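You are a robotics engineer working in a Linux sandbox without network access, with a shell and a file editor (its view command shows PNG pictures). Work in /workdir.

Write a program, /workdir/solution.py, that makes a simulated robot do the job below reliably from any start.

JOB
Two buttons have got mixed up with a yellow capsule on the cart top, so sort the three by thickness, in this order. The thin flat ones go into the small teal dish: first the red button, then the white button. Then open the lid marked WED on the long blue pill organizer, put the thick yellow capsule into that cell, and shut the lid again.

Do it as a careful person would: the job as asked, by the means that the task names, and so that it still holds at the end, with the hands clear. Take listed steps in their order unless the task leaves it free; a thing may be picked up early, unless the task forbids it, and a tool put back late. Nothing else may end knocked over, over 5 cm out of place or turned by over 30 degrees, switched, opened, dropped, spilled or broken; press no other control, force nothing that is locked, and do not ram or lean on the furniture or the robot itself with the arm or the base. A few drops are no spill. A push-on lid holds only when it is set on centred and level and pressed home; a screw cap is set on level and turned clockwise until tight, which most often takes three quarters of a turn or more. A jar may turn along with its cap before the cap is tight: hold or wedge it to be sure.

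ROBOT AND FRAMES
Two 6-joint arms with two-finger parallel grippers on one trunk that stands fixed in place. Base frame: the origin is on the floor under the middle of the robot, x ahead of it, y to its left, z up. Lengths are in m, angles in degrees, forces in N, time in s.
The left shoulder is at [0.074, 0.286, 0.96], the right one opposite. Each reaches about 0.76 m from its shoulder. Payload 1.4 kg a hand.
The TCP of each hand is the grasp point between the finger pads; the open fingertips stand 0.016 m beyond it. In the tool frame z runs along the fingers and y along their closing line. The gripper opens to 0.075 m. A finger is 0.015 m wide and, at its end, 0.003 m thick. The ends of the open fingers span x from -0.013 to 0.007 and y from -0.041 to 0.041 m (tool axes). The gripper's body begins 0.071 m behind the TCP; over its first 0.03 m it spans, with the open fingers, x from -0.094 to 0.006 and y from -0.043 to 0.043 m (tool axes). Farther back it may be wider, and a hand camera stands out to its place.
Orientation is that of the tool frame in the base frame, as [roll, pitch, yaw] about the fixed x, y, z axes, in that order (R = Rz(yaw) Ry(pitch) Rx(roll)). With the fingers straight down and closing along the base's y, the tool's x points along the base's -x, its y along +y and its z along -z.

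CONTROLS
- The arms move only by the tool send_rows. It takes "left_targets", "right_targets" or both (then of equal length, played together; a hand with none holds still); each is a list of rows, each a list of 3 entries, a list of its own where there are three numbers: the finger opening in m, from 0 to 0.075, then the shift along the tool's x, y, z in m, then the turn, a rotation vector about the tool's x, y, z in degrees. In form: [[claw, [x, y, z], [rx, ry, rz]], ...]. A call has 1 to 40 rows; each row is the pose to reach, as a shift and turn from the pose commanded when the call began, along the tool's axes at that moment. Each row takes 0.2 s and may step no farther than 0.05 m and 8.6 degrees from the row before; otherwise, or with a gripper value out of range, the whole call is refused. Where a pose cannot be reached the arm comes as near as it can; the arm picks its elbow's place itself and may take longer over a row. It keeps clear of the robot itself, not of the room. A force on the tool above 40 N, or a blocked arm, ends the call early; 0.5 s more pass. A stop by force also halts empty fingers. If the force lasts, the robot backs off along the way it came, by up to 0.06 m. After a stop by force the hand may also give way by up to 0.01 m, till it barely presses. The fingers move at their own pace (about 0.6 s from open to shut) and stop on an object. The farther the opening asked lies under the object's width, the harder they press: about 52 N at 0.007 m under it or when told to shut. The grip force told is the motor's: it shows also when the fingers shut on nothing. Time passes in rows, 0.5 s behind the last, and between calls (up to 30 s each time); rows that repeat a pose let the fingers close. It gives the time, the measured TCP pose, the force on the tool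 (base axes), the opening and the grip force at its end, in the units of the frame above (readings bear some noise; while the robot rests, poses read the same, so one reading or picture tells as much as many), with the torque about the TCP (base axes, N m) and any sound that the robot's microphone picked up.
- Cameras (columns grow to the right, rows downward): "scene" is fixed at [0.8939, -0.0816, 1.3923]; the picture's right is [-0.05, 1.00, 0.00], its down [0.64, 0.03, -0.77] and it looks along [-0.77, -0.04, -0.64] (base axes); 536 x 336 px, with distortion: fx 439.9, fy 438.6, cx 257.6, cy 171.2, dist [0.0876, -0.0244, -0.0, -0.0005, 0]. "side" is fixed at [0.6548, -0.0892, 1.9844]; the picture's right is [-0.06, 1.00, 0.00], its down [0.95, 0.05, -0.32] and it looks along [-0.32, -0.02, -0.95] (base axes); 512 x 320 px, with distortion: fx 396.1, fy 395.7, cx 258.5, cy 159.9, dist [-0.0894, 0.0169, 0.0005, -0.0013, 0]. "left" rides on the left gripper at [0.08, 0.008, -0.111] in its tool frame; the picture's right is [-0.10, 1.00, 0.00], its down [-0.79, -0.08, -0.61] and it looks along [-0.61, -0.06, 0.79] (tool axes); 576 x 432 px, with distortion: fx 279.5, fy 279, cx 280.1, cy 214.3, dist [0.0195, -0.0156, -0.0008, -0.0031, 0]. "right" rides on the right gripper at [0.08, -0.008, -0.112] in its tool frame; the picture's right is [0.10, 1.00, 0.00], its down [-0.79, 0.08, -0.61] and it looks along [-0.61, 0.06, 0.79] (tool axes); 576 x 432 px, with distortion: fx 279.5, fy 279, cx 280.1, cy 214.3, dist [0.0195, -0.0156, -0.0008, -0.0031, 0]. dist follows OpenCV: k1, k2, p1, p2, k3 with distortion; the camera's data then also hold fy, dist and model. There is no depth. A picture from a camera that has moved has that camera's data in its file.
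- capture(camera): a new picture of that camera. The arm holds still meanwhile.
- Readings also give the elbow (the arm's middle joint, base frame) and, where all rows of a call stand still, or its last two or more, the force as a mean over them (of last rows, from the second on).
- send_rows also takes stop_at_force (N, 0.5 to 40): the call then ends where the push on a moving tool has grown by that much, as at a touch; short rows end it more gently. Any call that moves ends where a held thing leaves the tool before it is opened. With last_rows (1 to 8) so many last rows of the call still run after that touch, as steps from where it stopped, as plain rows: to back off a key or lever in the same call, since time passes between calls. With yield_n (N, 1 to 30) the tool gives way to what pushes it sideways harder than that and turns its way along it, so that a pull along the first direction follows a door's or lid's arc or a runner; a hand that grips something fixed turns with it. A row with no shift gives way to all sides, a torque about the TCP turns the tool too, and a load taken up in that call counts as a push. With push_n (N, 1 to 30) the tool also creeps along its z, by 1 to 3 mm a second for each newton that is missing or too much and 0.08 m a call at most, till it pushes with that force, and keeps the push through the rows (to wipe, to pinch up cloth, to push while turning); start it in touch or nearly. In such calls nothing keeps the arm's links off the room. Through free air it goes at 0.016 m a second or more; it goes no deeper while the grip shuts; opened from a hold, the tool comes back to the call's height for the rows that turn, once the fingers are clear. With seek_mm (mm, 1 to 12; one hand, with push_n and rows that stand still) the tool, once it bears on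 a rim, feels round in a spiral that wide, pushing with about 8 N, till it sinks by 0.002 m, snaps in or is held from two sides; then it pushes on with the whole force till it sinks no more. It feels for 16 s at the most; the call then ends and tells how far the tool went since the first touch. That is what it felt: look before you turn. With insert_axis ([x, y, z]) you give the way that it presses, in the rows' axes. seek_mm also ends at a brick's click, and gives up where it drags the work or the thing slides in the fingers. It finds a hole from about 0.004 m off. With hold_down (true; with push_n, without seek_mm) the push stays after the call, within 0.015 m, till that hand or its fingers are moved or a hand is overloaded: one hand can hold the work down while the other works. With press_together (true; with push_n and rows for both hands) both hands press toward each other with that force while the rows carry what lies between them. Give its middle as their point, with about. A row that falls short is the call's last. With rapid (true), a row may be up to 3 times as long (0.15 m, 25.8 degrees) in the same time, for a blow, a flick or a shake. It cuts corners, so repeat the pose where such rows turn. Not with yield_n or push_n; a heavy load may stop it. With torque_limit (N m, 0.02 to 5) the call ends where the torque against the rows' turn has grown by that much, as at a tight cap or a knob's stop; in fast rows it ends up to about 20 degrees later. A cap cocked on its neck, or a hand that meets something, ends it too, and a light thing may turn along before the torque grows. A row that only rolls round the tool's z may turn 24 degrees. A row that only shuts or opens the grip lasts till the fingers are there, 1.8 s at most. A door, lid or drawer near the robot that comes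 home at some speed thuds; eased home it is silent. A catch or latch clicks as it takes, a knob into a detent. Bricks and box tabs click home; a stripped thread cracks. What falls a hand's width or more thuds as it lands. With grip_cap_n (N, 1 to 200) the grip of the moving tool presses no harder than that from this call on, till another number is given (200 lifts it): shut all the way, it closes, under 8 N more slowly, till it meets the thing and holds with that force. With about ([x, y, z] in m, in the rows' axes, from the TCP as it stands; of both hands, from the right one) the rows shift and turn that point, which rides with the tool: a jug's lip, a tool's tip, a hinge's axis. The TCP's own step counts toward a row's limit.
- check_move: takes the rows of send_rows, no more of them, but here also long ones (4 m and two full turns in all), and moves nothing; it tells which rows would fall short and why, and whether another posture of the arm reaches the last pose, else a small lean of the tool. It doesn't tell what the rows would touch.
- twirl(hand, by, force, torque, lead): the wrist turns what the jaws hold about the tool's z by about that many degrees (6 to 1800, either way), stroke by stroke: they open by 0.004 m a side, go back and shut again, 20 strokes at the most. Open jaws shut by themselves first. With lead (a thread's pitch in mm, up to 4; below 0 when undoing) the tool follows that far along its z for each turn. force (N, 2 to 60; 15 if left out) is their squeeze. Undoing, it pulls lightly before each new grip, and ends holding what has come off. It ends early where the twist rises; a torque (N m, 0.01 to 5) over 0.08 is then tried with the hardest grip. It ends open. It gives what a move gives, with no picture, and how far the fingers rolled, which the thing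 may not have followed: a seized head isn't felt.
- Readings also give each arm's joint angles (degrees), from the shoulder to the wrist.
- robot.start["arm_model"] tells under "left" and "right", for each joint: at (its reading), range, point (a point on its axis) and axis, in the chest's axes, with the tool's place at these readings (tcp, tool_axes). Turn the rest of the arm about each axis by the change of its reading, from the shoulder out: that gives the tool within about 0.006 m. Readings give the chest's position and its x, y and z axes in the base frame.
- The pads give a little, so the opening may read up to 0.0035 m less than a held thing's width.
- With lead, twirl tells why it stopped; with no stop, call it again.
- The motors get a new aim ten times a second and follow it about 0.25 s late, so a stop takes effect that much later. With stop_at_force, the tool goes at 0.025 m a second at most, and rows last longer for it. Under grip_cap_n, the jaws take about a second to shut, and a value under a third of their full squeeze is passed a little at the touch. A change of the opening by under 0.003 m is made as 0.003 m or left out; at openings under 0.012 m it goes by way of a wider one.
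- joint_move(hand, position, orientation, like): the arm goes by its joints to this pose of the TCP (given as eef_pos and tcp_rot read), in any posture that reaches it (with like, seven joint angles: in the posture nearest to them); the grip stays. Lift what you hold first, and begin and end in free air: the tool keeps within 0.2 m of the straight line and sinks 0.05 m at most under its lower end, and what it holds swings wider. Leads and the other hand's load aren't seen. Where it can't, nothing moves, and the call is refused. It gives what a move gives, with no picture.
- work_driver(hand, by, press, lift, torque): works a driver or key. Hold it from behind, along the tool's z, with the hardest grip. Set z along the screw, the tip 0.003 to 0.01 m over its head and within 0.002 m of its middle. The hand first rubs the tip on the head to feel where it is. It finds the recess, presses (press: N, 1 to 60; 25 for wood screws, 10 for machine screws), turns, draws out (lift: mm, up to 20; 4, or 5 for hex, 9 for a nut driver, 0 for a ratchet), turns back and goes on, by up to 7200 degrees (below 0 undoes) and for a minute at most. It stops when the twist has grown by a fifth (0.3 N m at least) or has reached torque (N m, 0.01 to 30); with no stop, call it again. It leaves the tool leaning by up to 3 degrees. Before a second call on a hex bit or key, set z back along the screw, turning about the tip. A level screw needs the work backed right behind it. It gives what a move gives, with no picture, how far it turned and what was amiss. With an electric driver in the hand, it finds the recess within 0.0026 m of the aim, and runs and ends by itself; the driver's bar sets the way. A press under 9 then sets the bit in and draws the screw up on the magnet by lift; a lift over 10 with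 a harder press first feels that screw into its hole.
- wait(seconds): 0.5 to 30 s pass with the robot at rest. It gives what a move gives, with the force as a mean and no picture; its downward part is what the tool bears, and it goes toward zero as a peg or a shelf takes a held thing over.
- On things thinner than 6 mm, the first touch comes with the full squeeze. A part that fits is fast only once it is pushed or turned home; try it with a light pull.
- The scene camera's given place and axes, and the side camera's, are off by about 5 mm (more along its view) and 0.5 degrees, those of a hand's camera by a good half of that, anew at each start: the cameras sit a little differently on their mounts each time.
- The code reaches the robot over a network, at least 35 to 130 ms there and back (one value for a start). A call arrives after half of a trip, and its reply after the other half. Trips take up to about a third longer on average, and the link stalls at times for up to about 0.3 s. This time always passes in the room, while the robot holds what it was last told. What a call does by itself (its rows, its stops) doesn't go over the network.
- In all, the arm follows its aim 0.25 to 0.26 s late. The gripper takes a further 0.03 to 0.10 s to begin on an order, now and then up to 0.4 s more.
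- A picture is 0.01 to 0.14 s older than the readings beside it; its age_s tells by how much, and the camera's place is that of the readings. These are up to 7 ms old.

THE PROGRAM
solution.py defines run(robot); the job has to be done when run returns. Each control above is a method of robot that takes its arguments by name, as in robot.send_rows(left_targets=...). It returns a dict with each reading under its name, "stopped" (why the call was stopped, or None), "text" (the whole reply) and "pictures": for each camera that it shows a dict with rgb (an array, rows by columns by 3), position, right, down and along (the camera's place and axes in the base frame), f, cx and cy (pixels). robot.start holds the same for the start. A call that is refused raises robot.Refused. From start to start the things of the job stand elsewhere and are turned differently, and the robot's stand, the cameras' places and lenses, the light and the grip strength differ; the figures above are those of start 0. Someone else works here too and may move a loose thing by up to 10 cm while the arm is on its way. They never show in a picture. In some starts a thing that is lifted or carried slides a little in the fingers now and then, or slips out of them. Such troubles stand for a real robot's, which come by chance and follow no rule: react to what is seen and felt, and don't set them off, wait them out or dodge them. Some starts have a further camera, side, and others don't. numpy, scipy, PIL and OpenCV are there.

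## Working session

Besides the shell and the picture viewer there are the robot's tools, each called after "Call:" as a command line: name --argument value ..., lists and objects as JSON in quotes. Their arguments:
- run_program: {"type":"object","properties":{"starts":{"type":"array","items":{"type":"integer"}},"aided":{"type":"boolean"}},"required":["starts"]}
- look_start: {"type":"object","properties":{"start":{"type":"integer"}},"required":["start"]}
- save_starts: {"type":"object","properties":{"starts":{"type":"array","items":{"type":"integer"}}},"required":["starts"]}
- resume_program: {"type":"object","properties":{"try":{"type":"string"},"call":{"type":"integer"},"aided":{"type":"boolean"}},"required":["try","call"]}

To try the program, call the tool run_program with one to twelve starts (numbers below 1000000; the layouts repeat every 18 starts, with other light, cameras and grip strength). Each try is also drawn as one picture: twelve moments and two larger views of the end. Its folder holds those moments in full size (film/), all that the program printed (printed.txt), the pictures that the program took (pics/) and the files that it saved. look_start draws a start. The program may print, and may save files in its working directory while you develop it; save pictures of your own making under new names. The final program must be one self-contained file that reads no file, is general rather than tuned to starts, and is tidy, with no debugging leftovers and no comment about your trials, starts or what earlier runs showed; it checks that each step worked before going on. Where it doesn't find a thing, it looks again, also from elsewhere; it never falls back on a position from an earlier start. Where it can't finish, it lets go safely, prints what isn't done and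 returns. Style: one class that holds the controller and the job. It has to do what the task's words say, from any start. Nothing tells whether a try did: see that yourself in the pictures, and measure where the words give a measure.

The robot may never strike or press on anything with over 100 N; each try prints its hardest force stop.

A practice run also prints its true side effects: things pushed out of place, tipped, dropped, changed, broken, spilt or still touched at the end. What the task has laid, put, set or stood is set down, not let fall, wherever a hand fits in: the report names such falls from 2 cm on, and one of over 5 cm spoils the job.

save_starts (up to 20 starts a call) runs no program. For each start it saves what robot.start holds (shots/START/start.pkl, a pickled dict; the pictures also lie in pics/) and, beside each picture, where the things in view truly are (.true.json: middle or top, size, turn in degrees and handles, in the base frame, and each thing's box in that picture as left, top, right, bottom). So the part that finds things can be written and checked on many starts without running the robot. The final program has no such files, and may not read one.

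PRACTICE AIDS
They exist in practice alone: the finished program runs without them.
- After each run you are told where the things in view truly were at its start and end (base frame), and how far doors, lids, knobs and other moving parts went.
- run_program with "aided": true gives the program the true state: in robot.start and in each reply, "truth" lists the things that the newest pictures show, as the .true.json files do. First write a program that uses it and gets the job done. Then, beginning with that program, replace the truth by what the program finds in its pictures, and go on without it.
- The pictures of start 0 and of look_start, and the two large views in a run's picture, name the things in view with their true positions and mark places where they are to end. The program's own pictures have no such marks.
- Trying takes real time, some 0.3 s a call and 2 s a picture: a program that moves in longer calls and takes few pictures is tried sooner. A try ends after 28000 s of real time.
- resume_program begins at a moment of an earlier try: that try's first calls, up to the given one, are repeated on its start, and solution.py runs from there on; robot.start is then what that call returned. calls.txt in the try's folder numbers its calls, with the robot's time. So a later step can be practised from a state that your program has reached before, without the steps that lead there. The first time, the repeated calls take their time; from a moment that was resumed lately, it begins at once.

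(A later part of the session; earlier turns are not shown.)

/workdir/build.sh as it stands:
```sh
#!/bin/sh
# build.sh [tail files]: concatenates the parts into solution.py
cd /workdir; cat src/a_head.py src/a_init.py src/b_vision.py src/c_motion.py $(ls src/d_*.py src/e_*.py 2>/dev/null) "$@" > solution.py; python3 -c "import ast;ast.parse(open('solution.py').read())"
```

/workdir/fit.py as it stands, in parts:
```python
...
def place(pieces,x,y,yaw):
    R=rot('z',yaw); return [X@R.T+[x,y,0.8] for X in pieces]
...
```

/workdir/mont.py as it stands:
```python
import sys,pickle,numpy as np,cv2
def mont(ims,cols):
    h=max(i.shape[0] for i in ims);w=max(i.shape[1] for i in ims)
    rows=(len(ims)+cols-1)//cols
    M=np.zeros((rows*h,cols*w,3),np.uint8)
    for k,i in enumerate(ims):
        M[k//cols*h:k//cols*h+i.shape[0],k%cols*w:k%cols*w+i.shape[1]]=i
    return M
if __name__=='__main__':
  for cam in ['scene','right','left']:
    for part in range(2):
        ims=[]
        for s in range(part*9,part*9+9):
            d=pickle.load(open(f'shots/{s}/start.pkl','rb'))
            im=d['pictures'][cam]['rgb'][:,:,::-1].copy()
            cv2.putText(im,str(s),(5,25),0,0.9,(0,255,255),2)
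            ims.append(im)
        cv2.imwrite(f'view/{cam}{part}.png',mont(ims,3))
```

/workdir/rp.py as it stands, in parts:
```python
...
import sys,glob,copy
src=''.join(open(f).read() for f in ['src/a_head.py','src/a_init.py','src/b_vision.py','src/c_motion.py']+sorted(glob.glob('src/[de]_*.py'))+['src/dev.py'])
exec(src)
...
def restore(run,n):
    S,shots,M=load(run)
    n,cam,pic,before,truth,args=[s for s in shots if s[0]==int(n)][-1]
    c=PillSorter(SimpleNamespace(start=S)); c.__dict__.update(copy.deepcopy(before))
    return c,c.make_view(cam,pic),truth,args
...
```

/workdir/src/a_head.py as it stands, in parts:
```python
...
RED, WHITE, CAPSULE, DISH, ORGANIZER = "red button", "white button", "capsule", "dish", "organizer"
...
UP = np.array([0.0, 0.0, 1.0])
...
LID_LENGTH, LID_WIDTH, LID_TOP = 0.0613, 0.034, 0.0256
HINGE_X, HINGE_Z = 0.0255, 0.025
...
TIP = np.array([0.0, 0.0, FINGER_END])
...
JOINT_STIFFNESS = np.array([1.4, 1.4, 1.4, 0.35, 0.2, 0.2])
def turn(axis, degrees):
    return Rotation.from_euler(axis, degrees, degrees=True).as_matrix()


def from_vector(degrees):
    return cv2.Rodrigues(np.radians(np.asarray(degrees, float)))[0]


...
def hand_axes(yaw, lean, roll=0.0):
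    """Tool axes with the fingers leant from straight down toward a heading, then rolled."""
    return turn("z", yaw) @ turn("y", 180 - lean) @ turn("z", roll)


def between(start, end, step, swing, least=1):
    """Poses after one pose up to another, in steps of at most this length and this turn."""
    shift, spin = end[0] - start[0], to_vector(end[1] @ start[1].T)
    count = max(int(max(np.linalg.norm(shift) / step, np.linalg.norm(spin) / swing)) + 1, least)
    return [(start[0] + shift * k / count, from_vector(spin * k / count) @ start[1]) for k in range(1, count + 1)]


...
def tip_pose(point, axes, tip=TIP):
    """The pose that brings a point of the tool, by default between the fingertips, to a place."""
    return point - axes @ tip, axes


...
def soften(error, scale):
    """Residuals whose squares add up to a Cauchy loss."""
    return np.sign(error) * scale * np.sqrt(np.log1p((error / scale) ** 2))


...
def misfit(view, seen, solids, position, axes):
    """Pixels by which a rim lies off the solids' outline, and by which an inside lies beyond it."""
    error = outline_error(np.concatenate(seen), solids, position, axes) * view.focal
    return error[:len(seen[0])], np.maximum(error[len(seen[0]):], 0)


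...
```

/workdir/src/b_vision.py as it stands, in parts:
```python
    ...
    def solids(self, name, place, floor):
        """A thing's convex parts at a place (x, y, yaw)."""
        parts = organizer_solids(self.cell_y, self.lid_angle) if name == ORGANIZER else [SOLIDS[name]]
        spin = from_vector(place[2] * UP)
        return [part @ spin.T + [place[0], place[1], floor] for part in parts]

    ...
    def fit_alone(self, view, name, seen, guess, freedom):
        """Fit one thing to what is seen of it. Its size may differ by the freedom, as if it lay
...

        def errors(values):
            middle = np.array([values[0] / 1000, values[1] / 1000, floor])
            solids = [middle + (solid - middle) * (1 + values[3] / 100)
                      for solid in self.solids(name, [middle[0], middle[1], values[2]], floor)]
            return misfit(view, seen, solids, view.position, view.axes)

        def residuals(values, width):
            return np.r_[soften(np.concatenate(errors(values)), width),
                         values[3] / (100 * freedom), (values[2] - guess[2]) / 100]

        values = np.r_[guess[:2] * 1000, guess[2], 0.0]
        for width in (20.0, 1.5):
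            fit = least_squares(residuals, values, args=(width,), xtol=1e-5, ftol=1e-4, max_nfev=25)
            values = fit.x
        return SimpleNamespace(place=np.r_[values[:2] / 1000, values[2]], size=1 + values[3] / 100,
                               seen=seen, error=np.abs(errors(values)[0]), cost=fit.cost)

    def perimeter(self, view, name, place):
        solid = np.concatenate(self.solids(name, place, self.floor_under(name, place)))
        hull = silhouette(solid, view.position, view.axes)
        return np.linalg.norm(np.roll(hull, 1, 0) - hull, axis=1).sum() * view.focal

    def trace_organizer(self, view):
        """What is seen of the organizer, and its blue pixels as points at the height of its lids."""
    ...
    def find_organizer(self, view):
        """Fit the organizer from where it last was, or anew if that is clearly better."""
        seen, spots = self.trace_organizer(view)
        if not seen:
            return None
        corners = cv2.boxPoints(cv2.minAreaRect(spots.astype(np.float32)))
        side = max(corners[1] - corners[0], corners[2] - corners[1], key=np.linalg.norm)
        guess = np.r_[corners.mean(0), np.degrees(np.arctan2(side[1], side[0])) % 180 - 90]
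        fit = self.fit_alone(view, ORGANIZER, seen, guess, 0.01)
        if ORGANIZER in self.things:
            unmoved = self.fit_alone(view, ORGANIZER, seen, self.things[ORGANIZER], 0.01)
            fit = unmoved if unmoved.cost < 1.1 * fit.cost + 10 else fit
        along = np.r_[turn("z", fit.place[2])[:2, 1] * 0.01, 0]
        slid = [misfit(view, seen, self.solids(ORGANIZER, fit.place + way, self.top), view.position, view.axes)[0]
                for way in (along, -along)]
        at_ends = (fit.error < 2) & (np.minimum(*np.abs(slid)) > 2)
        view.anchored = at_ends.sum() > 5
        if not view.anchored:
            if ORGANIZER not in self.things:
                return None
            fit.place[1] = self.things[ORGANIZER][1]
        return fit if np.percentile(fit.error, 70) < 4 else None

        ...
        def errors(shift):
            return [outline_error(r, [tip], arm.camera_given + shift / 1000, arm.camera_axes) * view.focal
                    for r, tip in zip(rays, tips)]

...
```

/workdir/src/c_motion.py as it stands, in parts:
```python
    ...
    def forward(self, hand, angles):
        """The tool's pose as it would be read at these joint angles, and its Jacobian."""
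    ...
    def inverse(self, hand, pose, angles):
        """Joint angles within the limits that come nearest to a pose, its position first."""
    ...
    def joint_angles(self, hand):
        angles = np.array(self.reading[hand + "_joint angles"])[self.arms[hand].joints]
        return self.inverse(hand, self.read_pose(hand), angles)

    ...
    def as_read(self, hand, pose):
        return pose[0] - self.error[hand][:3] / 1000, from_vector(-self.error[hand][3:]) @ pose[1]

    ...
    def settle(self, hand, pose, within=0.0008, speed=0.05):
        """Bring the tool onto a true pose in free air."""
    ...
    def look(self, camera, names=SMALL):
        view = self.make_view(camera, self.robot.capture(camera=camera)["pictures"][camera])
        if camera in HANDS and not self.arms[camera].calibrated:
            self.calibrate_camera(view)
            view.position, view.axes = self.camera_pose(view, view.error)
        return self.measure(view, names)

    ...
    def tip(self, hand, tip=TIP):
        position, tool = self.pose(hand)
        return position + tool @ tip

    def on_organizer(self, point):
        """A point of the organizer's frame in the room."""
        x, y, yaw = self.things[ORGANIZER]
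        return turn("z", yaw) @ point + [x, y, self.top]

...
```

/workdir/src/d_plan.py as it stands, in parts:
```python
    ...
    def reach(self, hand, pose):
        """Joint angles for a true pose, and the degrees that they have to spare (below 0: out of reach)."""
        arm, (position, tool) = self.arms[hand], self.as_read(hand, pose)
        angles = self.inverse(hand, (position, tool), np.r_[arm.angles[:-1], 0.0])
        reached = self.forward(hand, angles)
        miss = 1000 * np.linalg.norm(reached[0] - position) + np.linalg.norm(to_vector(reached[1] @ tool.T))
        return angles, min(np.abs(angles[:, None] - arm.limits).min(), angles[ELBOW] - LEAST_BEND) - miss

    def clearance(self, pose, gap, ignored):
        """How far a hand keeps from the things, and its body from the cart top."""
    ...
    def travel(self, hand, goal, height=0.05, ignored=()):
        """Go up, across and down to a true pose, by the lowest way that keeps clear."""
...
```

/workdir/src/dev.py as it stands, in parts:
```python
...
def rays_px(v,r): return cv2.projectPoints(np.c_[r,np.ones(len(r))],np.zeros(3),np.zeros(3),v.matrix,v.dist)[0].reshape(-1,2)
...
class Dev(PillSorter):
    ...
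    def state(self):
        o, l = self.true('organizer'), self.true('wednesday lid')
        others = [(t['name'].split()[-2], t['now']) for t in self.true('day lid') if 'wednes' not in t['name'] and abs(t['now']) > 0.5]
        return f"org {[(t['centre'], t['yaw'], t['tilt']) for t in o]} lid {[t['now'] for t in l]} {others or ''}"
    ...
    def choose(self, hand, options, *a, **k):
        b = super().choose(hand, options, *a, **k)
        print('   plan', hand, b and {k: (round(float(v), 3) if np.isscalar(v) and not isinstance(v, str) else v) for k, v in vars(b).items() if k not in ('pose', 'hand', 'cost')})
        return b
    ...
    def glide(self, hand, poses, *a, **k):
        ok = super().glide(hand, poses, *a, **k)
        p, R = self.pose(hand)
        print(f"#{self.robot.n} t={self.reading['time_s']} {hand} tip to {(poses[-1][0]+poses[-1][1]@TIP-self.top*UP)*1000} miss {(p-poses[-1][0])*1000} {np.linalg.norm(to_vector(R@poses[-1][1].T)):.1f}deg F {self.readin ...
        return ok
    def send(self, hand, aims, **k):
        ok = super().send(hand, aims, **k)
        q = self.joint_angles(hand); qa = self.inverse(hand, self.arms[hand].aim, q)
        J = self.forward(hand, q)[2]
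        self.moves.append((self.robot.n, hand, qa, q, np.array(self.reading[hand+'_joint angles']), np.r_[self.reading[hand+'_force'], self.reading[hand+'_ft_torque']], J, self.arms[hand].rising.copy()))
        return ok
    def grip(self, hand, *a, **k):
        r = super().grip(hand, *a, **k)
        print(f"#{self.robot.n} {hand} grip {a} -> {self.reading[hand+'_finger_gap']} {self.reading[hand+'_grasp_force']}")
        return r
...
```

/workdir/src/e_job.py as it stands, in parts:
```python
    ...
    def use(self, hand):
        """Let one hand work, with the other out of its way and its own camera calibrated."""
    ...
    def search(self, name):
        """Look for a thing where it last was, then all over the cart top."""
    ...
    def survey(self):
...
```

View /workdir/view/a.png

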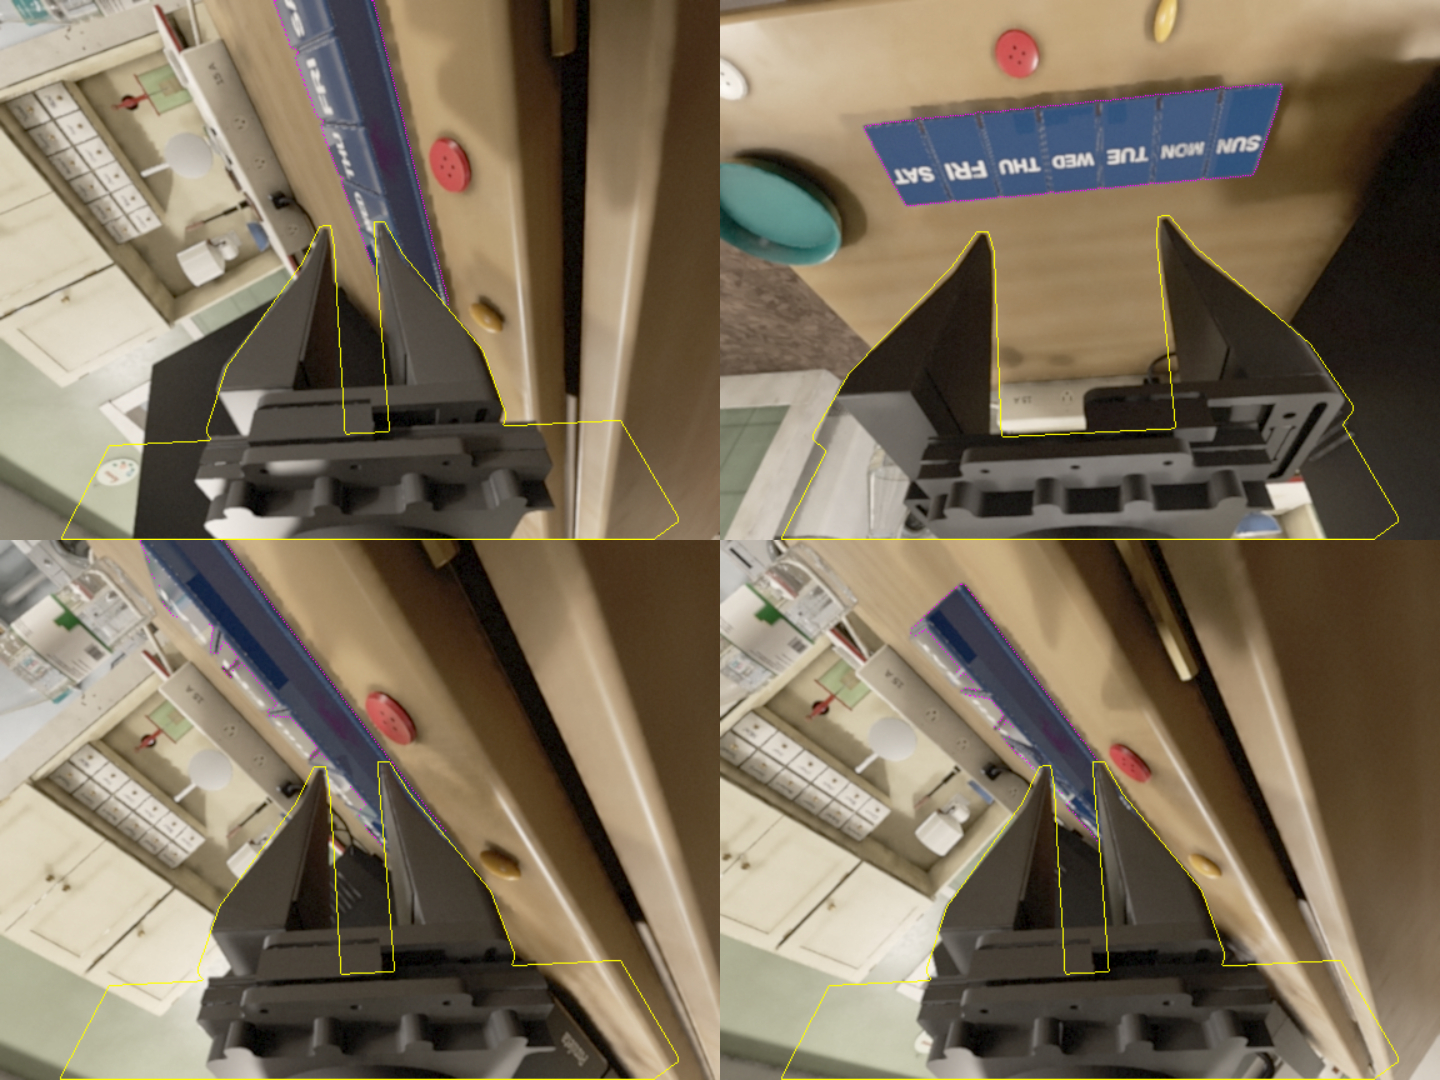

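```bash
cd /workdir && cat > t6.py <<'EOF'
__name__='x'
exec(open('rp.py').read())
c,v,truth,args=restore(15,19)
seen,spots=c.trace_organizer(v)
corners = cv2.boxPoints(cv2.minAreaRect(spots.astype(np.float32)))
side = max(corners[1] - corners[0], corners[2] - corners[1], key=np.linalg.norm)
guess = np.r_[corners.mean(0), np.degrees(np.arctan2(side[1], side[0])) % 180 - 90]
for g in (guess,c.things[ORGANIZER]):
    fit=c.fit_alone(v,ORGANIZER,seen,g,0.01); print(g*[1000,1000,1],fit.place*[1000,1000,1],fit.size,fit.cost,np.percentile(fit.error,[30,70,90]))
    along = np.r_[turn("z", fit.place[2])[:2, 1] * 0.01, 0]
    slid = [misfit(v, seen, c.solids(ORGANIZER, fit.place + way, c.top), v.position, v.axes)[0] for way in (along, -along)]
    at=(fit.error < 2) & (np.minimum(*np.abs(slid)) > 2)
    print(at.sum(), rays_px(v,seen[0])[at].round().tolist(), fit.error[at], np.abs(slid)[:,at])
EOF
python3 t6.py
```

```text
[424.4  91.1 -13.7] [442.3  74.7  -1.3] 1.1186159368176682 95.77489684028043 [0.1 0.4 0.7]
170 [[219.0, 0.0], [219.0, 2.0], [220.0, 4.0], [221.0, 6.0], [222.0, 8.0], [222.0, 10.0], [223.0, 12.0], [224.0, 14.0], [225.0, 17.0], [225.0, 19.0], [226.0, 20.0], [227.0, 23.0], [228.0, 24.0], [228.0, 27.0], [229.0, 28.0], [230.0, 31.0], [231.0, 32.0], [231.0, 35.0], [232.0, 37.0], [234.0, 38.0], [237.0, 43.0], [236.0, 46.0], [237.0, 49.0], [237.0, 51.0], [238.0, 52.0], [239.0, 55.0], [240.0, 56.0], [240.0, 59.0], [241.0, 60.0], [242.0, 63.0], [243.0, 64.0], [243.0, 67.0], [244.0, 68.0], [245.0, 71.0], [246.0, 73.0], [246.0, 75.0], [247.0, 77.0], [248.0, 78.0], [249.0, 80.0], [249.0, 83.0], [250.0, 84.0], [251.0, 87.0], [251.0, 89.0], [253.0, 91.0], [254.0, 93.0], [256.0, 95.0], [257.0, 100.0], [257.0, 102.0], [258.0, 104.0], [258.0, 107.0], [259.0, 108.0], [260.0, 111.0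], [260.0, 113.0], [261.0, 114.0], [262.0, 116.0], [263.0, 118.0], [263.0, 120.0], [264.0, 122.0], [265.0, 124.0], [266.0, 126.0], [266.0, 128.0], [267.0, 130.0], [268.0, 132.0], [269.0, 134.0], [269.0, 136.0], [270.0, 138.0], [272.0, 141.0], [274.0, 142.0], [273.0, 144.0], [273.0, 146.0], [274.0, 148.0], [274.0, 150.0], [275.0, 152.0], [276.0, 154.0], [277.0, 156.0], [277.0, 158.0], [278.0, 160.0], [279.0, 162.0], [280.0, 165.0], [281.0, 167.0], [282.0, 169.0], [282.0, 170.0], [283.0, 172.0], [284.0, 174.0], [285.0, 177.0], [286.0, 179.0], [287.0, 180.0], [287.0, 182.0], [287.0, 184.0], [288.0, 186.0], [289.0, 188.0], [290.0, 190.0], [290.0, 192.0], [291.0, 194.0], [292.0, 196.0], [292.0, 198.0], [293.0, 200.0], [294.0, 202.0], [294.0, 204.0], [295.0, 206.0], [296.0, 208.0], [297.0, 210.0], [298.0, 212.0], [358.0, 243.0], [358.0, 240.0], [358.0, 238.0], [356.0, 230.0], [336.0, 154.0], [329.0, 126.0], [329.0, 124.0], [328.0, 122.0], [328.0, 118.0], [326.0, 114.0], [325.0, 110.0], [325.0, 108.0], [324.0, 106.0], [324.0, 104.0], [324.0, 102.0], [323.0, 100.0], [323.0, 98.0], [322.0, 96.0], [322.0, 94.0], [321.0, 92.0], [321.0, 90.0], [320.0, 88.0], [320.0, 86.0], [319.0, 84.0], [319.0, 82.0], [318.0, 80.0], [318.0, 78.0], [317.0, 76.0], [317.0, 74.0], [316.0, 72.0], [316.0, 70.0], [315.0, 68.0], [315.0, 66.0], [314.0, 64.0], [314.0, 62.0], [313.0, 60.0], [313.0, 58.0], [312.0, 56.0], [312.0, 54.0], [311.0, 52.0], [311.0, 50.0], [310.0, 48.0], [310.0, 46.0], [309.0, 44.0], [309.0, 42.0], [308.0, 40.0], [308.0, 38.0], [307.0, 36.0], [307.0, 34.0], [306.0, 32.0], [306.0, 30.0], [305.0, 28.0], [305.0, 26.0], [304.0, 24.0], [304.0, 22.0], [303.0, 20.0], [303.0, 18.0], [302.0, 16.0], [302.0, 14.0], [301.0, 12.0], [301.0, 10.0], [300.0, 8.0], [300.0, 6.0], [299.0, 4.0], [299.0, 2.0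], [298.0, 0.0], [220.0, 0.0]] [0.4 0.  0.3 0.3 0.3 0.5 0.5 0.4 0.2 0.2 0.4 0.3 0.2 0.2 0.4 0.4 0.4 0.2 0.4 1.2 1.6 0.3 0.4 0.3 0.5 0.4 0.4 0.2 0.5 0.4 0.4 0.3 0.6 0.5 0.4 0.3 0.1 0.5 0.4 0.3 0.7 0.6 0.5 0.3 0.  1.7 0.3 0.3 0.3
 0.2 0.6 0.5 0.5 0.2 0.5 0.4 0.6 0.5 0.4 0.4 0.6 0.5 0.4 0.4 0.5 0.4 0.9 1.7 0.5 0.5 0.5 0.7 0.6 0.5 0.5 0.7 0.6 0.6 0.5 0.4 0.4 0.6 0.5 0.4 0.3 0.2 0.8 0.  0.8 0.6 0.5 0.4 0.5 0.8 0.7 0.7 0.6 0.8
 0.7 0.7 0.9 0.7 0.3 0.  0.4 0.5 0.6 0.2 0.1 0.3 0.1 0.1 0.1 0.  0.2 0.1 0.3 0.1 0.4 0.1 0.4 0.1 0.3 0.1 0.3 0.1 0.2 0.  0.2 0.  0.3 0.1 0.2 0.  0.2 0.1 0.2 0.  0.3 0.1 0.3 0.1 0.4 0.1 0.2 0.1 0.2
 0.  0.2 0.  0.2 0.1 0.3 0.  0.3 0.  0.2 0.  0.2 0.1 0.2 0.  0.2 0.  0.2 0.4 0.2 0.  0.2 0.9] [[ 5.   5.5  5.7  5.7  5.6  5.9  5.8  5.7  5.5  5.4  5.6  5.5  5.5  5.4  5.6  5.5  5.5  5.4  5.5  3.9  3.4  5.4  5.4  5.3  5.5  5.4  5.3  5.2  5.4  5.3  5.3  5.2  5.5  5.3  5.2  5.1  4.9  5.3  5.1
   5.   5.4  5.3  5.2  5.   4.6  2.9  4.3  4.9  4.9  4.8  5.2  5.   5.   4.7  4.9  4.8  5.   4.9  4.8  4.7  4.9  4.8  4.8  4.7  4.8  4.6  3.3  2.5  3.7  4.7  4.7  4.8  4.7  4.6  4.6  4.8  4.7  4.7
   4.5  4.5  4.4  4.6  4.5  4.3  4.3  3.7  3.1  3.8  4.6  4.5  4.3  4.2  4.3  4.5  4.4  4.4  4.4  4.5  4.4  4.4  4.5  4.4  3.9  6.1  3.6  2.   2.2  2.   2.   2.2  2.   2.1  2.1  2.   2.2  2.1  2.3
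   2.2  2.4  2.2  2.4  2.2  2.3  2.2  2.4  2.2  2.3  2.1  2.3  2.2  2.4  2.2  2.4  2.2  2.4  2.2  2.4  2.2  2.5  2.3  2.5  2.3  2.6  2.3  2.5  2.3  2.4  2.3  2.5  2.3  2.5  2.4  2.6  2.3  2.6  2.3
   2.5  2.4  2.6  2.5  2.6  2.4  2.6  2.4  2.6  2.8  2.6  2.4  2.2  4.5]
 [ 5.   5.5  5.7  5.7  5.6  5.9  5.8  5.7  5.5  5.4  5.6  5.5  5.5  5.4  5.6  5.5  5.5  5.4  5.5  3.9  3.4  5.4  5.4  5.3  5.5  5.4  5.3  5.2  5.4  5.3  5.3  5.2  5.5  5.3  5.2  5.1  4.9  5.3  5.1
   5.   5.4  5.3  5.2  5.   4.6  2.9  4.3  4.9  4.9  4.8  5.2  5.   5.   4.7  4.9  4.8  5.   4.9  4.8  4.7  4.9  4.8  4.8  4.7  4.8  4.6  3.3  2.5  3.7  4.7  4.7  4.8  4.7  4.6  4.6  4.8  4.7  4.7
   4.5  4.5  4.4  4.6  4.5  4.3  4.3  3.7  3.1  3.8  4.6  4.5  4.3  4.2  4.3  4.5  4.4  4.4  4.4  4.5  4.4  4.4  4.5  4.4  3.9 20.3 19.7 17.7  9.8  2.   2.   2.2  2.   2.1  2.1  2.   2.2  2.1  2.3
   2.2  2.4  2.2  2.4  2.2  2.3  2.2  2.4  2.2  2.3  2.1  2.3  2.2  2.4  2.2  2.4  2.2  2.4  2.2  2.4  2.2  2.5  2.3  2.5  2.3  2.6  2.3  2.5  2.3  2.4  2.3  2.5  2.3  2.5  2.4  2.6  2.3  2.6  2.3
   2.5  2.4  2.6  2.5  2.6  2.4  2.6  2.4  2.6  2.8  2.6  2.4  2.2  4.5]]
[429.8 121.   -0.3] [442.3  74.7  -1.3] 1.118615872431831 95.76726450481014 [0.1 0.4 0.7]
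170 [[219.0, 0.0], [219.0, 2.0], [220.0, 4.0], [221.0, 6.0], [222.0, 8.0], [222.0, 10.0], [223.0, 12.0], [224.0, 14.0], [225.0, 17.0], [225.0, 19.0], [226.0, 20.0], [227.0, 23.0], [228.0, 24.0], [228.0, 27.0], [229.0, 28.0], [230.0, 31.0], [231.0, 32.0], [231.0, 35.0], [232.0, 37.0], [234.0, 38.0], [237.0, 43.0], [236.0, 46.0], [237.0, 49.0], [237.0, 51.0], [238.0, 52.0], [239.0, 55.0], [240.0, 56.0], [240.0, 59.0], [241.0, 60.0], [242.0, 63.0], [243.0, 64.0], [243.0, 67.0], [244.0, 68.0], [245.0, 71.0], [246.0, 73.0], [246.0, 75.0], [247.0, 77.0], [248.0, 78.0], [249.0, 80.0], [249.0, 83.0], [250.0, 84.0], [251.0, 87.0], [251.0, 89.0], [253.0, 91.0], [254.0, 93.0], [256.0, 95.0], [257.0, 100.0], [257.0, 102.0], [258.0, 104.0], [258.0, 107.0], [259.0, 108.0], [260.0, 111.0], [260.0, 113.0], [261.0, 114.0], [262.0, 116.0], [263.0, 118.0], [263.0, 120.0], [264.0, 122.0], [265.0, 124.0], [266.0, 126.0], [266.0, 128.0], [267.0, 130.0], [268.0, 132.0], [269.0, 134.0], [269.0, 136.0], [270.0, 138.0], [272.0, 141.0], [274.0, 142.0], [273.0, 144.0], [273.0, 146.0], [274.0, 148.0], [274.0, 150.0], [275.0, 152.0], [276.0, 154.0], [277.0, 156.0], [277.0, 158.0], [278.0, 160.0], [279.0, 162.0], [280.0, 165.0], [281.0, 167.0], [282.0, 169.0], [282.0, 170.0], [283.0, 172.0], [284.0, 174.0], [285.0, 177.0], [286.0, 179.0], [287.0, 180.0], [287.0, 182.0], [287.0, 184.0], [288.0, 186.0], [289.0, 188.0], [290.0, 190.0], [290.0, 192.0], [291.0, 194.0], [292.0, 196.0], [292.0, 198.0], [293.0, 200.0], [294.0, 202.0], [294.0, 204.0], [295.0, 206.0], [296.0, 208.0], [297.0, 210.0], [298.0, 212.0], [358.0, 243.0], [358.0, 240.0], [358.0, 238.0], [356.0, 230.0], [336.0, 154.0], [329.0, 126.0], [329.0, 124.0], [328.0, 122.0], [328.0, 118.0], [326.0, 114.0], [325.0, 110.0], [325.0, 108.0], [324.0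, 106.0], [324.0, 104.0], [324.0, 102.0], [323.0, 100.0], [323.0, 98.0], [322.0, 96.0], [322.0, 94.0], [321.0, 92.0], [321.0, 90.0], [320.0, 88.0], [320.0, 86.0], [319.0, 84.0], [319.0, 82.0], [318.0, 80.0], [318.0, 78.0], [317.0, 76.0], [317.0, 74.0], [316.0, 72.0], [316.0, 70.0], [315.0, 68.0], [315.0, 66.0], [314.0, 64.0], [314.0, 62.0], [313.0, 60.0], [313.0, 58.0], [312.0, 56.0], [312.0, 54.0], [311.0, 52.0], [311.0, 50.0], [310.0, 48.0], [310.0, 46.0], [309.0, 44.0], [309.0, 42.0], [308.0, 40.0], [308.0, 38.0], [307.0, 36.0], [307.0, 34.0], [306.0, 32.0], [306.0, 30.0], [305.0, 28.0], [305.0, 26.0], [304.0, 24.0], [304.0, 22.0], [303.0, 20.0], [303.0, 18.0], [302.0, 16.0], [302.0, 14.0], [301.0, 12.0], [301.0, 10.0], [300.0, 8.0], [300.0, 6.0], [299.0, 4.0], [299.0, 2.0], [298.0, 0.0], [220.0, 0.0]] [0.4 0.  0.3 0.3 0.3 0.5 0.5 0.4 0.2 0.2 0.4 0.3 0.2 0.2 0.4 0.4 0.4 0.2 0.4 1.2 1.6 0.3 0.4 0.3 0.5 0.4 0.4 0.2 0.5 0.4 0.4 0.3 0.6 0.5 0.4 0.3 0.1 0.5 0.4 0.3 0.7 0.6 0.5 0.3 0.  1.7 0.3 0.3 0.3
 0.2 0.6 0.5 0.5 0.2 0.5 0.4 0.6 0.5 0.4 0.4 0.6 0.5 0.4 0.4 0.5 0.4 0.9 1.7 0.5 0.5 0.5 0.7 0.6 0.5 0.5 0.7 0.6 0.6 0.5 0.4 0.4 0.6 0.5 0.4 0.3 0.2 0.8 0.  0.8 0.6 0.5 0.4 0.5 0.8 0.7 0.7 0.6 0.8
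 0.7 0.7 0.9 0.7 0.3 0.  0.4 0.5 0.6 0.2 0.1 0.3 0.1 0.1 0.1 0.  0.2 0.1 0.3 0.1 0.4 0.1 0.4 0.1 0.3 0.1 0.3 0.1 0.2 0.  0.2 0.  0.3 0.1 0.2 0.  0.2 0.1 0.2 0.  0.3 0.1 0.3 0.1 0.4 0.1 0.2 0.1 0.2
 0.  0.2 0.  0.2 0.1 0.3 0.  0.3 0.  0.2 0.  0.2 0.1 0.2 0.  0.2 0.  0.2 0.4 0.2 0.  0.2 0.9] [[ 5.   5.5  5.7  5.7  5.6  5.9  5.8  5.7  5.5  5.4  5.6  5.5  5.5  5.4  5.6  5.5  5.5  5.4  5.5  3.9  3.4  5.4  5.4  5.3  5.5  5.4  5.3  5.2  5.4  5.3  5.3  5.2  5.5  5.3  5.2  5.1  4.9  5.3  5.1
   5.   5.4  5.3  5.2  5.   4.6  2.9  4.3  4.9  4.9  4.8  5.2  5.   5.   4.7  4.9  4.8  5.   4.9  4.8  4.7  4.9  4.8  4.8  4.7  4.8  4.6  3.3  2.5  3.7  4.7  4.7  4.8  4.7  4.6  4.6  4.8  4.7  4.7
   4.5  4.5  4.4  4.6  4.5  4.3  4.3  3.7  3.1  3.8  4.6  4.5  4.3  4.2  4.3  4.5  4.4  4.4  4.4  4.5  4.4  4.4  4.5  4.4  3.9  6.1  3.6  2.   2.2  2.   2.   2.2  2.   2.1  2.1  2.   2.2  2.1  2.3
   2.2  2.4  2.2  2.4  2.2  2.3  2.2  2.4  2.2  2.3  2.1  2.3  2.2  2.4  2.2  2.4  2.2  2.4  2.2  2.4  2.2  2.5  2.3  2.5  2.3  2.6  2.3  2.5  2.3  2.4  2.3  2.5  2.3  2.5  2.4  2.6  2.3  2.6  2.3
   2.5  2.4  2.6  2.5  2.6  2.4  2.6  2.4  2.6  2.8  2.6  2.4  2.2  4.5]
 [ 5.   5.5  5.7  5.7  5.6  5.9  5.8  5.7  5.5  5.4  5.6  5.5  5.5  5.4  5.6  5.5  5.5  5.4  5.5  3.9  3.4  5.4  5.4  5.3  5.5  5.4  5.3  5.2  5.4  5.3  5.3  5.2  5.5  5.3  5.2  5.1  4.9  5.3  5.1
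   5.   5.4  5.3  5.2  5.   4.6  2.9  4.3  4.9  4.9  4.8  5.2  5.   5.   4.7  4.9  4.8  5.   4.9  4.8  4.7  4.9  4.8  4.8  4.7  4.8  4.6  3.3  2.5  3.7  4.7  4.7  4.8  4.7  4.6  4.6  4.8  4.7  4.7
   4.5  4.5  4.4  4.6  4.5  4.3  4.3  3.7  3.1  3.8  4.6  4.5  4.3  4.2  4.3  4.5  4.4  4.4  4.4  4.5  4.4  4.4  4.5  4.4  3.9 20.3 19.7 17.7  9.8  2.   2.   2.2  2.   2.1  2.1  2.   2.2  2.1  2.3
   2.2  2.4  2.2  2.4  2.2  2.3  2.2  2.4  2.2  2.3  2.1  2.3  2.2  2.4  2.2  2.4  2.2  2.4  2.2  2.4  2.2  2.5  2.3  2.5  2.3  2.6  2.3  2.5  2.3  2.4  2.3  2.5  2.3  2.5  2.4  2.6  2.3  2.6  2.3
   2.5  2.4  2.6  2.5  2.6  2.4  2.6  2.4  2.6  2.8  2.6  2.4  2.2  4.5]]
```

```bash
cd /workdir && python3 - <<'EOF'
s=open('src/b_vision.py').read()
old=s[s.index("        def errors(values):\n            middle = np.array([values[0]"):s.index("    def perimeter")]
new='''        def errors(values):
            middle = np.array([values[0] / 1000, values[1] / 1000, floor])
            solids = [middle + (solid - middle) * (1 + values[3] / 100)
                      for solid in self.solids(name, [middle[0], middle[1], values[2]], floor)]
            return misfit(view, seen, solids, view.position, view.axes)

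        def residuals(values, width):
            return np.r_[soften(np.concatenate(errors(values)), width),
                         values[3] / (100 * freedom), (values[2] - guess[2]) / 100]

        values = np.r_[guess[:2] * 1000, guess[2], 0.0]
        for width in (20.0, 1.5):
            fit = least_squares(residuals, values, args=(width,), xtol=1e-5, ftol=1e-4, max_nfev=25)
            values = fit.x
        error, along = np.abs(errors(values)[0]), np.r_[8 * turn("z", values[2])[:2, 1], 0, 0]
        slid = np.minimum(np.abs(errors(values + along)[0]), np.abs(errors(values - along)[0]))
        return SimpleNamespace(place=np.r_[values[:2] / 1000, values[2]], size=1 + values[3] / 100, seen=seen,
                               error=error, cost=fit.cost, at_ends=((error < 1.5) & (slid > 2)).sum())

'''
s=s.replace(old,new)
old=s[s.index("        along = np.r_[turn(\"z\", fit.place[2])[:2, 1] * 0.01, 0]"):s.index("        return fit if np.percentile(fit.error, 70) < 4")]
new='''        view.anchored = fit.at_ends > 8
        if not view.anchored:
            if ORGANIZER not in self.things:
                return None
            fit.place = self.things[ORGANIZER]
'''
s=s.replace(old,new)
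open('src/b_vision.py','w').write(s)
EOF
python3 rp.py 15:all 14:all | cut -c1-150; python3 rp.py 12:all | tail -12 | cut -c1-150
cat > exp/e9.py <<'EOF'
def push(c, hand, pose, force):
    arm = c.arms[hand]
    now = c.joint_angles(hand)
    angles = c.inverse(hand, c.as_read(hand, pose), now)
    torque = c.forward(hand, angles)[2][:3].T @ force
    led = angles + np.choose(torque > 0, arm.lead) * np.tanh(np.abs(torque) / 0.2) + torque / JOINT_STIFFNESS
    aim = c.forward(hand, np.clip(led, *(arm.limits + [0.5, -0.5]).T))[:2]
    return c.send(hand, between(arm.aim, aim, 0.006, 1.5) + [aim] * 2)
def pry(c, h, lean, roll, x0, y0, gap, shut, N):
    corner = lambda g: TIP + [0.005, -g / 2, 0]
    axes = hand_axes(h, lean, roll)
    def at(x, z, y=y0, g=gap, a=0):
        spin = turn('z', c.things[ORGANIZER][2])
        return tip_pose(c.on_organizer([x, y, z]), spin @ from_vector([.88 * a, .47 * a, 0]) @ axes, corner(g))
    print('SPARE', c.reach('left', at(x0, LID_TOP)), c.reach('left', at(x0, LID_TOP, a=15)), c.clearance(at(x0, LID_TOP), gap, [ORGANIZER]))
    c.grip("left", gap, 200.0)
    c.travel("left", at(-0.06, 0.065, -0.07), 0.06)
    c.look("left", ())
    c.settle("left", at(-0.05, 0.04), 0.003)
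    c.settle("left", at(-0.042, 0.029))
    c.glide("left", [at(x0, 0.0285)], 0.02, touching=True)
    show = lambda s: print(s, 'upper', (c.tip('left', corner(c.reading['left_finger_gap'])) - c.on_organizer(np.zeros(3))) * 1000, c.reading['left_finger_gap'], c.reading['left_grasp_force'], c.reading['left_force'], c.state())
    show('IN')
    push(c, 'left', at(x0, LID_TOP), -5 * UP); show('BEAR')
    arm = c.arms['left']
    arm.gap = shut
    push(c, 'left', at(x0, LID_TOP, g=shut), -5 * UP); show('SHUT')
    push(c, 'left', at(x0, LID_TOP, g=shut), -N * UP); show('BEAR')
    for a in np.arange(1.5, 19, 1.5):
        ok = push(c, 'left', at(x0, LID_TOP, g=shut, a=a), -N * UP); show(f'ROT {a}')
        if not ok: break
    c.robot.capture(camera='left'); c.robot.capture(camera='scene')
    arm.gap = gap
    push(c, 'left', at(x0, LID_TOP, a=a), -2 * UP); show('EASE')
    c.glide('left', [at(x0 - 0.002, 0.031, a=a), at(-0.05, 0.035, a=a)], 0.03, touching=True); show('OUT')
    c.glide("left", [at(-0.06, 0.065, -0.07)])
    c.look('left', ())
    gap = 0.04
    finger = TIP + [0, gap / 2, 0]
    def hook(x, z, y=-0.002):
        return tip_pose(c.on_organizer([x, y, z]), turn('z', c.things[ORGANIZER][2]) @ hand_axes(h, lean, -90), finger)
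    c.grip('left', gap, 200.0)
    c.settle('left', hook(-0.05, 0.024), 0.003)
    c.settle('left', hook(-0.044, 0.017), 0.0015)
    c.glide('left', [hook(-0.029, 0.017)], 0.03, touching=True); print(c.state())
    for a in (12, 30, 50, 70, 90, 105):
        r = 0.054 if a < 60 else 0.052
        c.glide('left', [hook(HINGE_X - r * np.cos(np.radians(a)), HINGE_Z + r * np.sin(np.radians(a)))], 0.03, touching=True)
        print('ARC', a, c.state()); c.robot.capture(camera='left')
    c.glide('left', [hook(-0.02, 0.09)], 0.05); print(c.state())
    c.robot.capture(camera='scene')
def job(c):
    c.survey()
    c.use('left')
    c.search(ORGANIZER)
    pry(c, 0, 66, -80, -0.023, -0.029, 0.021, 0.012, 14)
EOF
./build.sh src/dev.py exp/e9.py
```

```text
15 0 scene err [-0.  -0.   4.4 -0.5 -0.3  0. ] A org[1.9 2.1] dis[-0.5 -2.9]
15 3 right err [-2.1 12.4 -1.8  2.1 -3.2 -2.6] A org[2.1 0.9] red[ 0.3 -0.1] cap[0.2 0. ]
15 6 right err [-3.1 11.9 -1.9  1.7 -3.5 -2.4] A org[2.6 1.2] red[-0.1 -0.1] cap[ 0.2 -0.4]
15 10 left err [ 0.6  4.9 -3.5  2.3  0.5  0.4] A org[2.2 1.1] dis[-0.6 -2.1] red[0.4 0. ] whi[ 0.3 -4. ] cap[ 0.4 -0.2]
15 13 left err [ 0.5  4.9 -7.2  2.1  0.6  0.3] A org[2.9 0.9] red[-0.1  0.3] cap[-1.2  0.1]
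15 15 left err [-2.   3.7 -4.5  2.4 -0.7  0.2] A org[3.8 1. ] dis[-1.2 -2.3] red[-0.5 -0.1] whi[-1.6 -1.2] cap[-1.4 -0.5]
15 19 left err [  1.5   3.3 -10.7   2.1   1.3   0.3]  org[0.5 1. ] cap[0.6 0.7]
15 48 left err [ -0.8   2.6 -10.2   0.9  -0.6  -0. ] A org[-1.2 -4.2]
14 0 scene err [-0.  -0.   4.4 -0.5 -0.3  0. ] A org[1.9 2.1] dis[-0.5 -2.9]
14 3 right err [-2.5 11.9 -1.8  2.3 -3.3 -2.5] A org[2.1 1. ] red[ 0.4 -0.2] cap[-0.  -0.2]
14 6 right err [-3.3 11.8 -2.1  1.7 -3.5 -2.4] A org[2.4 1.2] red[ 0.  -0.1] cap[ 0.2 -0.5]
14 10 left err [ 0.7  4.9 -3.3  2.3  0.6  0.4] A org[2.2 0.9] dis[-0.5 -2. ] red[0.4 0.1] whi[-0.2 -3. ] cap[ 0.3 -0. ]
14 13 left err [ 0.3  4.6 -7.2  2.1  0.6  0.3] A org[2.9 0.9] red[-0.1  0.2] cap[-1.2  0. ]
14 15 left err [-1.8  3.8 -4.5  2.4 -0.6  0.2] A org[3.5 1. ] dis[-1.2 -2.4] red[-0.4 -0.1] whi[-1.5 -1.2] cap[-1.1 -0.5]
14 19 left err [  0.5   2.9 -14.3   2.7  -0.6   0.8]  org[-0.3  1. ]
14 22 align True [ -1.4   3.3 -14.7   2.6  -1.8   0.9] 0.24173585754938964
14 27 align True [ -4.1   3.5 -15.1   2.6  -3.9   1.7] 0.40741603003098253
14 29 align True [ -5.4   3.4 -13.1   2.8  -2.9   1.6] 0.23257584052253766
14 51 left err [ -7.7  12.3 -21.2   1.2  -2.8   3.3]  org[-19.4  14.6]
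12 65 left err [-6.9  3.1 -3.8 -2.3 -0.2  1. ] A org[-2.9  4.1] dis[-2.3 -1.3] red[-1.8 -1.7] whi[-1.9 -2.8] cap[0.1 0.9]
12 68 left err [-6.8  3.3 -5.  -2.4 -0.3  0.9] A org[-3.   3.8]
12 71 left err [-6.5  3.3 -1.5 -2.4 -0.2  0.8] A org[-3.3  3.9]
12 73 left err [-7.4  3.5 -1.6 -2.2 -1.2  1. ] A org[-2.4  3.6]
12 80 align True [-8.6 13.2  3.2  0.6 -4.9 -1.4] 0.12009290832400346
12 88 left err [-7.4  2.9 -2.  -2.7 -1.3  0.2]  org[-2.4  3.6]
12 90 align True [-6.6  4.  -1.3 -2.2 -1.3  1. ] 0.11738605604305288
12 96 align True [-7.2  4.  -0.6 -2.  -1.4  1.4] 0.14659836232229215
12 119 left err [-7.2  4.  -0.6 -2.  -1.4  1.4] 
12 120 scene err [ 1.6 -0.9  4.5  0.3  0.1  0.1] A org[-10.1   8.8] dis[ 3.7 -4.3]
12 129 left err [-5.   4.4 -5.6 -1.2 -1.6  1.8] A org[-4.7  6.4] cap[2.  0.9]
12 130 scene err [ 0.8  0.7  0.3  0.2  0.1 -0.1] A org[-5.1  5. ] dis[-0.4 -0.2]
```

Call:
run_program --starts '[9]' --aided true

```text
start 9: the program ran to its end; ended at 114 s after 61 calls; force stops 0; side effects: none; picture: runs/016_start9/film.png
truly, at the start (base frame, m): coat button middle [0.369, 0.093, 0.802], turned -37.0 degrees; pill dish middle [0.458, -0.117, 0.81], turned 81.0 degrees; coat button middle [0.364, -0.086, 0.802], turned -10.0 degrees; morning pill organizer wednesday lid middle [0.421, 0.12, 0.826], turned to -0.0 degrees (shut 0.0, open 110.0); fish oil capsule middle [0.359, 0.178, 0.805], turned -10.0 degrees; morning pill organizer wednesday cell top [0.426, 0.12, 0.804], turned -90.0 degrees; morning pill organizer monday lid middle [0.421, 0.191, 0.826], turned to -0.0 degrees (shut 0.0, open 110.0); morning pill organizer tuesday lid middle [0.421, 0.156, 0.826], turned to -0.0 degrees (shut 0.0, open 110.0); morning pill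 organizer sunday lid middle [0.421, 0.227, 0.826], turned to -0.0 degrees (shut 0.0, open 110.0); morning pill organizer saturday lid middle [0.421, 0.013, 0.826], turned to -0.0 degrees (shut 0.0, open 110.0); morning pill organizer thursday lid middle [0.421, 0.084, 0.826], turned to -0.0 degrees (shut 0.0, open 110.0); morning pill organizer middle [0.426, 0.12, 0.812], turned -90.0 degrees; morning pill organizer friday lid middle [0.421, 0.048, 0.826], turned to -0.0 degrees (shut 0.0, open 110.0); microwave timer middle [0.383, 0.42, 0.93], turned to 0.0 degrees (shut 0.0, open 200.0); cart leaf bracket middle [0.339, 0.434, 0.733], turned to 0.0 degrees (shut 0.0, open 90.0); lid middle [0.706, -0.09, 1.01], turned 90.0 degrees
truly, at the end (base frame, m): coat button middle [0.369, 0.093, 0.802], turned -35.0 degrees; pill dish middle [0.458, -0.117, 0.81], turned 81.0 degrees; coat button middle [0.364, -0.086, 0.802], turned -10.0 degrees; morning pill organizer wednesday lid middle [0.45, 0.119, 0.826], turned to -0.0 degrees (shut 0.0, open 110.0); fish oil capsule middle [0.359, 0.178, 0.805], turned -10.0 degrees; morning pill organizer wednesday cell top [0.455, 0.119, 0.804], turned -92.0 degrees; morning pill organizer thursday lid middle [0.449, 0.083, 0.826], turned to -0.0 degrees (shut 0.0, open 110.0); morning pill organizer tuesday lid middle [0.451, 0.155, 0.826], turned to -0.0 degrees (shut 0.0, open 110.0); morning pill organizer middle [0.455, 0.119, 0.812], turned -92.0 degrees; morning pill organizer friday lid middle [0.448, 0.048, 0.826], turned to -0.0 degrees (shut 0.0, open 110.0); morning pill organizer monday lid middle [0.452, 0.19, 0.826], turned to -0.0 degrees (shut 0.0, open 110.0); morning pill organizer saturday lid middle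 [0.447, 0.012, 0.826], turned to -0.0 degrees (shut 0.0, open 110.0); morning pill organizer sunday lid middle [0.453, 0.226, 0.826], turned to -0.0 degrees (shut 0.0, open 110.0); microwave timer middle [0.383, 0.42, 0.93], turned to 0.0 degrees (shut 0.0, open 200.0); water bottle middle [0.706, -0.09, 0.906], turned 90.0 degrees; lid middle [0.706, -0.09, 1.01], turned 90.0 degrees
truly, parts that move: morning pill organizer wednesday lid turns from 0 (shut) to 110 (open) degrees: -0 at the start, -0 to -0 on the way, -0 at the end; morning pill organizer monday lid turns from 0 (shut) to 110 (open) degrees: -0 at the start, -0 to -0 on the way, -0 at the end; morning pill organizer tuesday lid turns from 0 (shut) to 110 (open) degrees: -0 at the start, -0 to -0 on the way, -0 at the end; morning pill organizer sunday lid turns from 0 (shut) to 110 (open) degrees: -0 at the start, -0 to -0 on the way, -0 at the end; morning pill organizer saturday lid turns from 0 (shut) to 110 (open) degrees: -0 at the start, -0 to -0 on the way, -0 at the end; morning pill organizer thursday lid turns from 0 (shut) to 110 (open) degrees: -0 at the start, -0 to -0 on the way, -0 at the end; morning pill organizer friday lid turns from 0 (shut) to 110 (open) degrees: -0 at the start, -0 to -0 on the way, -0 at the end; microwave timer turns from 0 (shut) to 200 (open) degrees: 0 at the start, 0 to 0 on the way, 0 at the end
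.0, 7.1] org [([0.425, 0.119, 0.829], -92.0, 70)] lid [0.0] 
ROT 13.5 upper [-32.8 -31.4  10.3] 0.0114 0.1 [0.0, 0.5, 6.0] org [([0.425, 0.119, 0.829], -92.0, 70)] lid [0.0] 
ROT 15.0 upper [-32.7 -31.6  10.1] 0.0114 0.1 [-1.9, 1.1, 7.5] org [([0.425, 0.119, 0.829], -92.0, 70)] lid [0.0] 
ROT 16.5 upper [-32.6 -31.9   9.9] 0.0114 0.0 [-1.2, 0.5, 8.1] org [([0.425, 0.119, 0.829], -92.0, 70)] lid [0.0] 
ROT 18.0 upper [-32.6 -32.5   9.6] 0.0114 0.1 [0.1, -0.1, 7.6] org [([0.425, 0.119, 0.829], -92.0, 70)] lid [0.0] 
EASE upper [-24.8 -34.3  20.8] 0.0213 0.1 [-0.3, -0.3, -1.2] org [([0.451, 0.118, 0.812], -91.0, 0)] lid [-0.0] 
#41 t=87.0 left tip to [371.8  99.4  29.2] miss [2.3 0.1 0.3] 0.6deg F [2.7, -1.0, -2.3] 
OUT upper [-47.4 -29.2  35.6] 0.0214 0.0 [2.7, -1.0, -2.3] org [([0.451, 0.118, 0.812], -91.0, 0)] lid [-0.0] 
#42 t=89.5 left tip to [363.1  56.3  56.3] miss [1.1 0.8 0.5] 0.4deg F [0.8, 1.2, 2.6] 
#43 look left err [-0.4  6.5 -7.2  1.3  0.9 -0.3]  org[-2.2  1.9]
#44 left grip (0.04, 200.0) -> 0.0404 0.0
#45 t=94.2 left tip to [406.9 117.4  42.3] miss [ 1.5 -0.7 -1.3] 0.4deg F [-0.3, -1.5, 2.2] 
#46 t=95.7 left tip to [412.9 117.5  35.3] miss [-0.8  0.4 -0.7] 0.2deg F [-1.3, 0.2, 3.6] 
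#47 t=97.7 left tip to [427.9 117.7  35.3] miss [0.5 0.1 1.1] 0.4deg F [-2.2, 0.0, 2.8] 
org [([0.451, 0.118, 0.812], -91.0, 0)] lid [-0.0] 
#48 t=99.9 left tip to [429.6 117.7  54.5] miss [-0.8  0.3 -2.6] 0.4deg F [-0.1, -0.6, -4.6] 
ARC 12 org [([0.452, 0.119, 0.815], -91.0, 6)] lid [0.0] 
#50 t=102.1 left tip to [435.7 117.8  70.3] miss [-2.3  1.2 -4.3] 0.4deg F [-0.3, 0.3, -4.9] 
ARC 30 org [([0.455, 0.119, 0.82], -91.0, 19)] lid [0.0] 
#52 t=104.3 left tip to [447.7 117.9  84.6] miss [-1.7  1.6 -3.7] 0.6deg F [-1.1, -0.5, -2.6] 
ARC 50 org [([0.461, 0.119, 0.825], -92.0, 37)] lid [0.0] 
#54 t=106.6 left tip to [464.6 118.1  92.1] miss [-1.4  1.5  0.7] 0.2deg F [-0.7, -1.3, -2.8] 
ARC 70 org [([0.455, 0.119, 0.812], -92.0, 0)] lid [-0.0] 
#56 t=108.8 left tip to [482.4 118.3  95.3] miss [-1.1  1.1 -1.3] 0.1deg F [-3.0, 0.3, -0.1] 
ARC 90 org [([0.455, 0.119, 0.812], -92.0, 0)] lid [-0.0] 
#58 t=110.8 left tip to [495.9 118.5  93.5] miss [-1.5  1.   0.7] 0.4deg F [-3.6, 1.2, 1.2] 
ARC 105 org [([0.455, 0.119, 0.812], -92.0, 0)] lid [-0.0] 
#60 t=113.5 left tip to [436.9 117.8 108.3] miss [-1.  -0.2  2.2] 0.8deg F [3.4, -0.4, -2.7] 
org [([0.455, 0.119, 0.812], -92.0, 0)] lid [-0.0] 
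KEYS ['taken', 'time_s', 'text', 'truth', 'pictures', 'stopped'] calls 61 cpu 6
```

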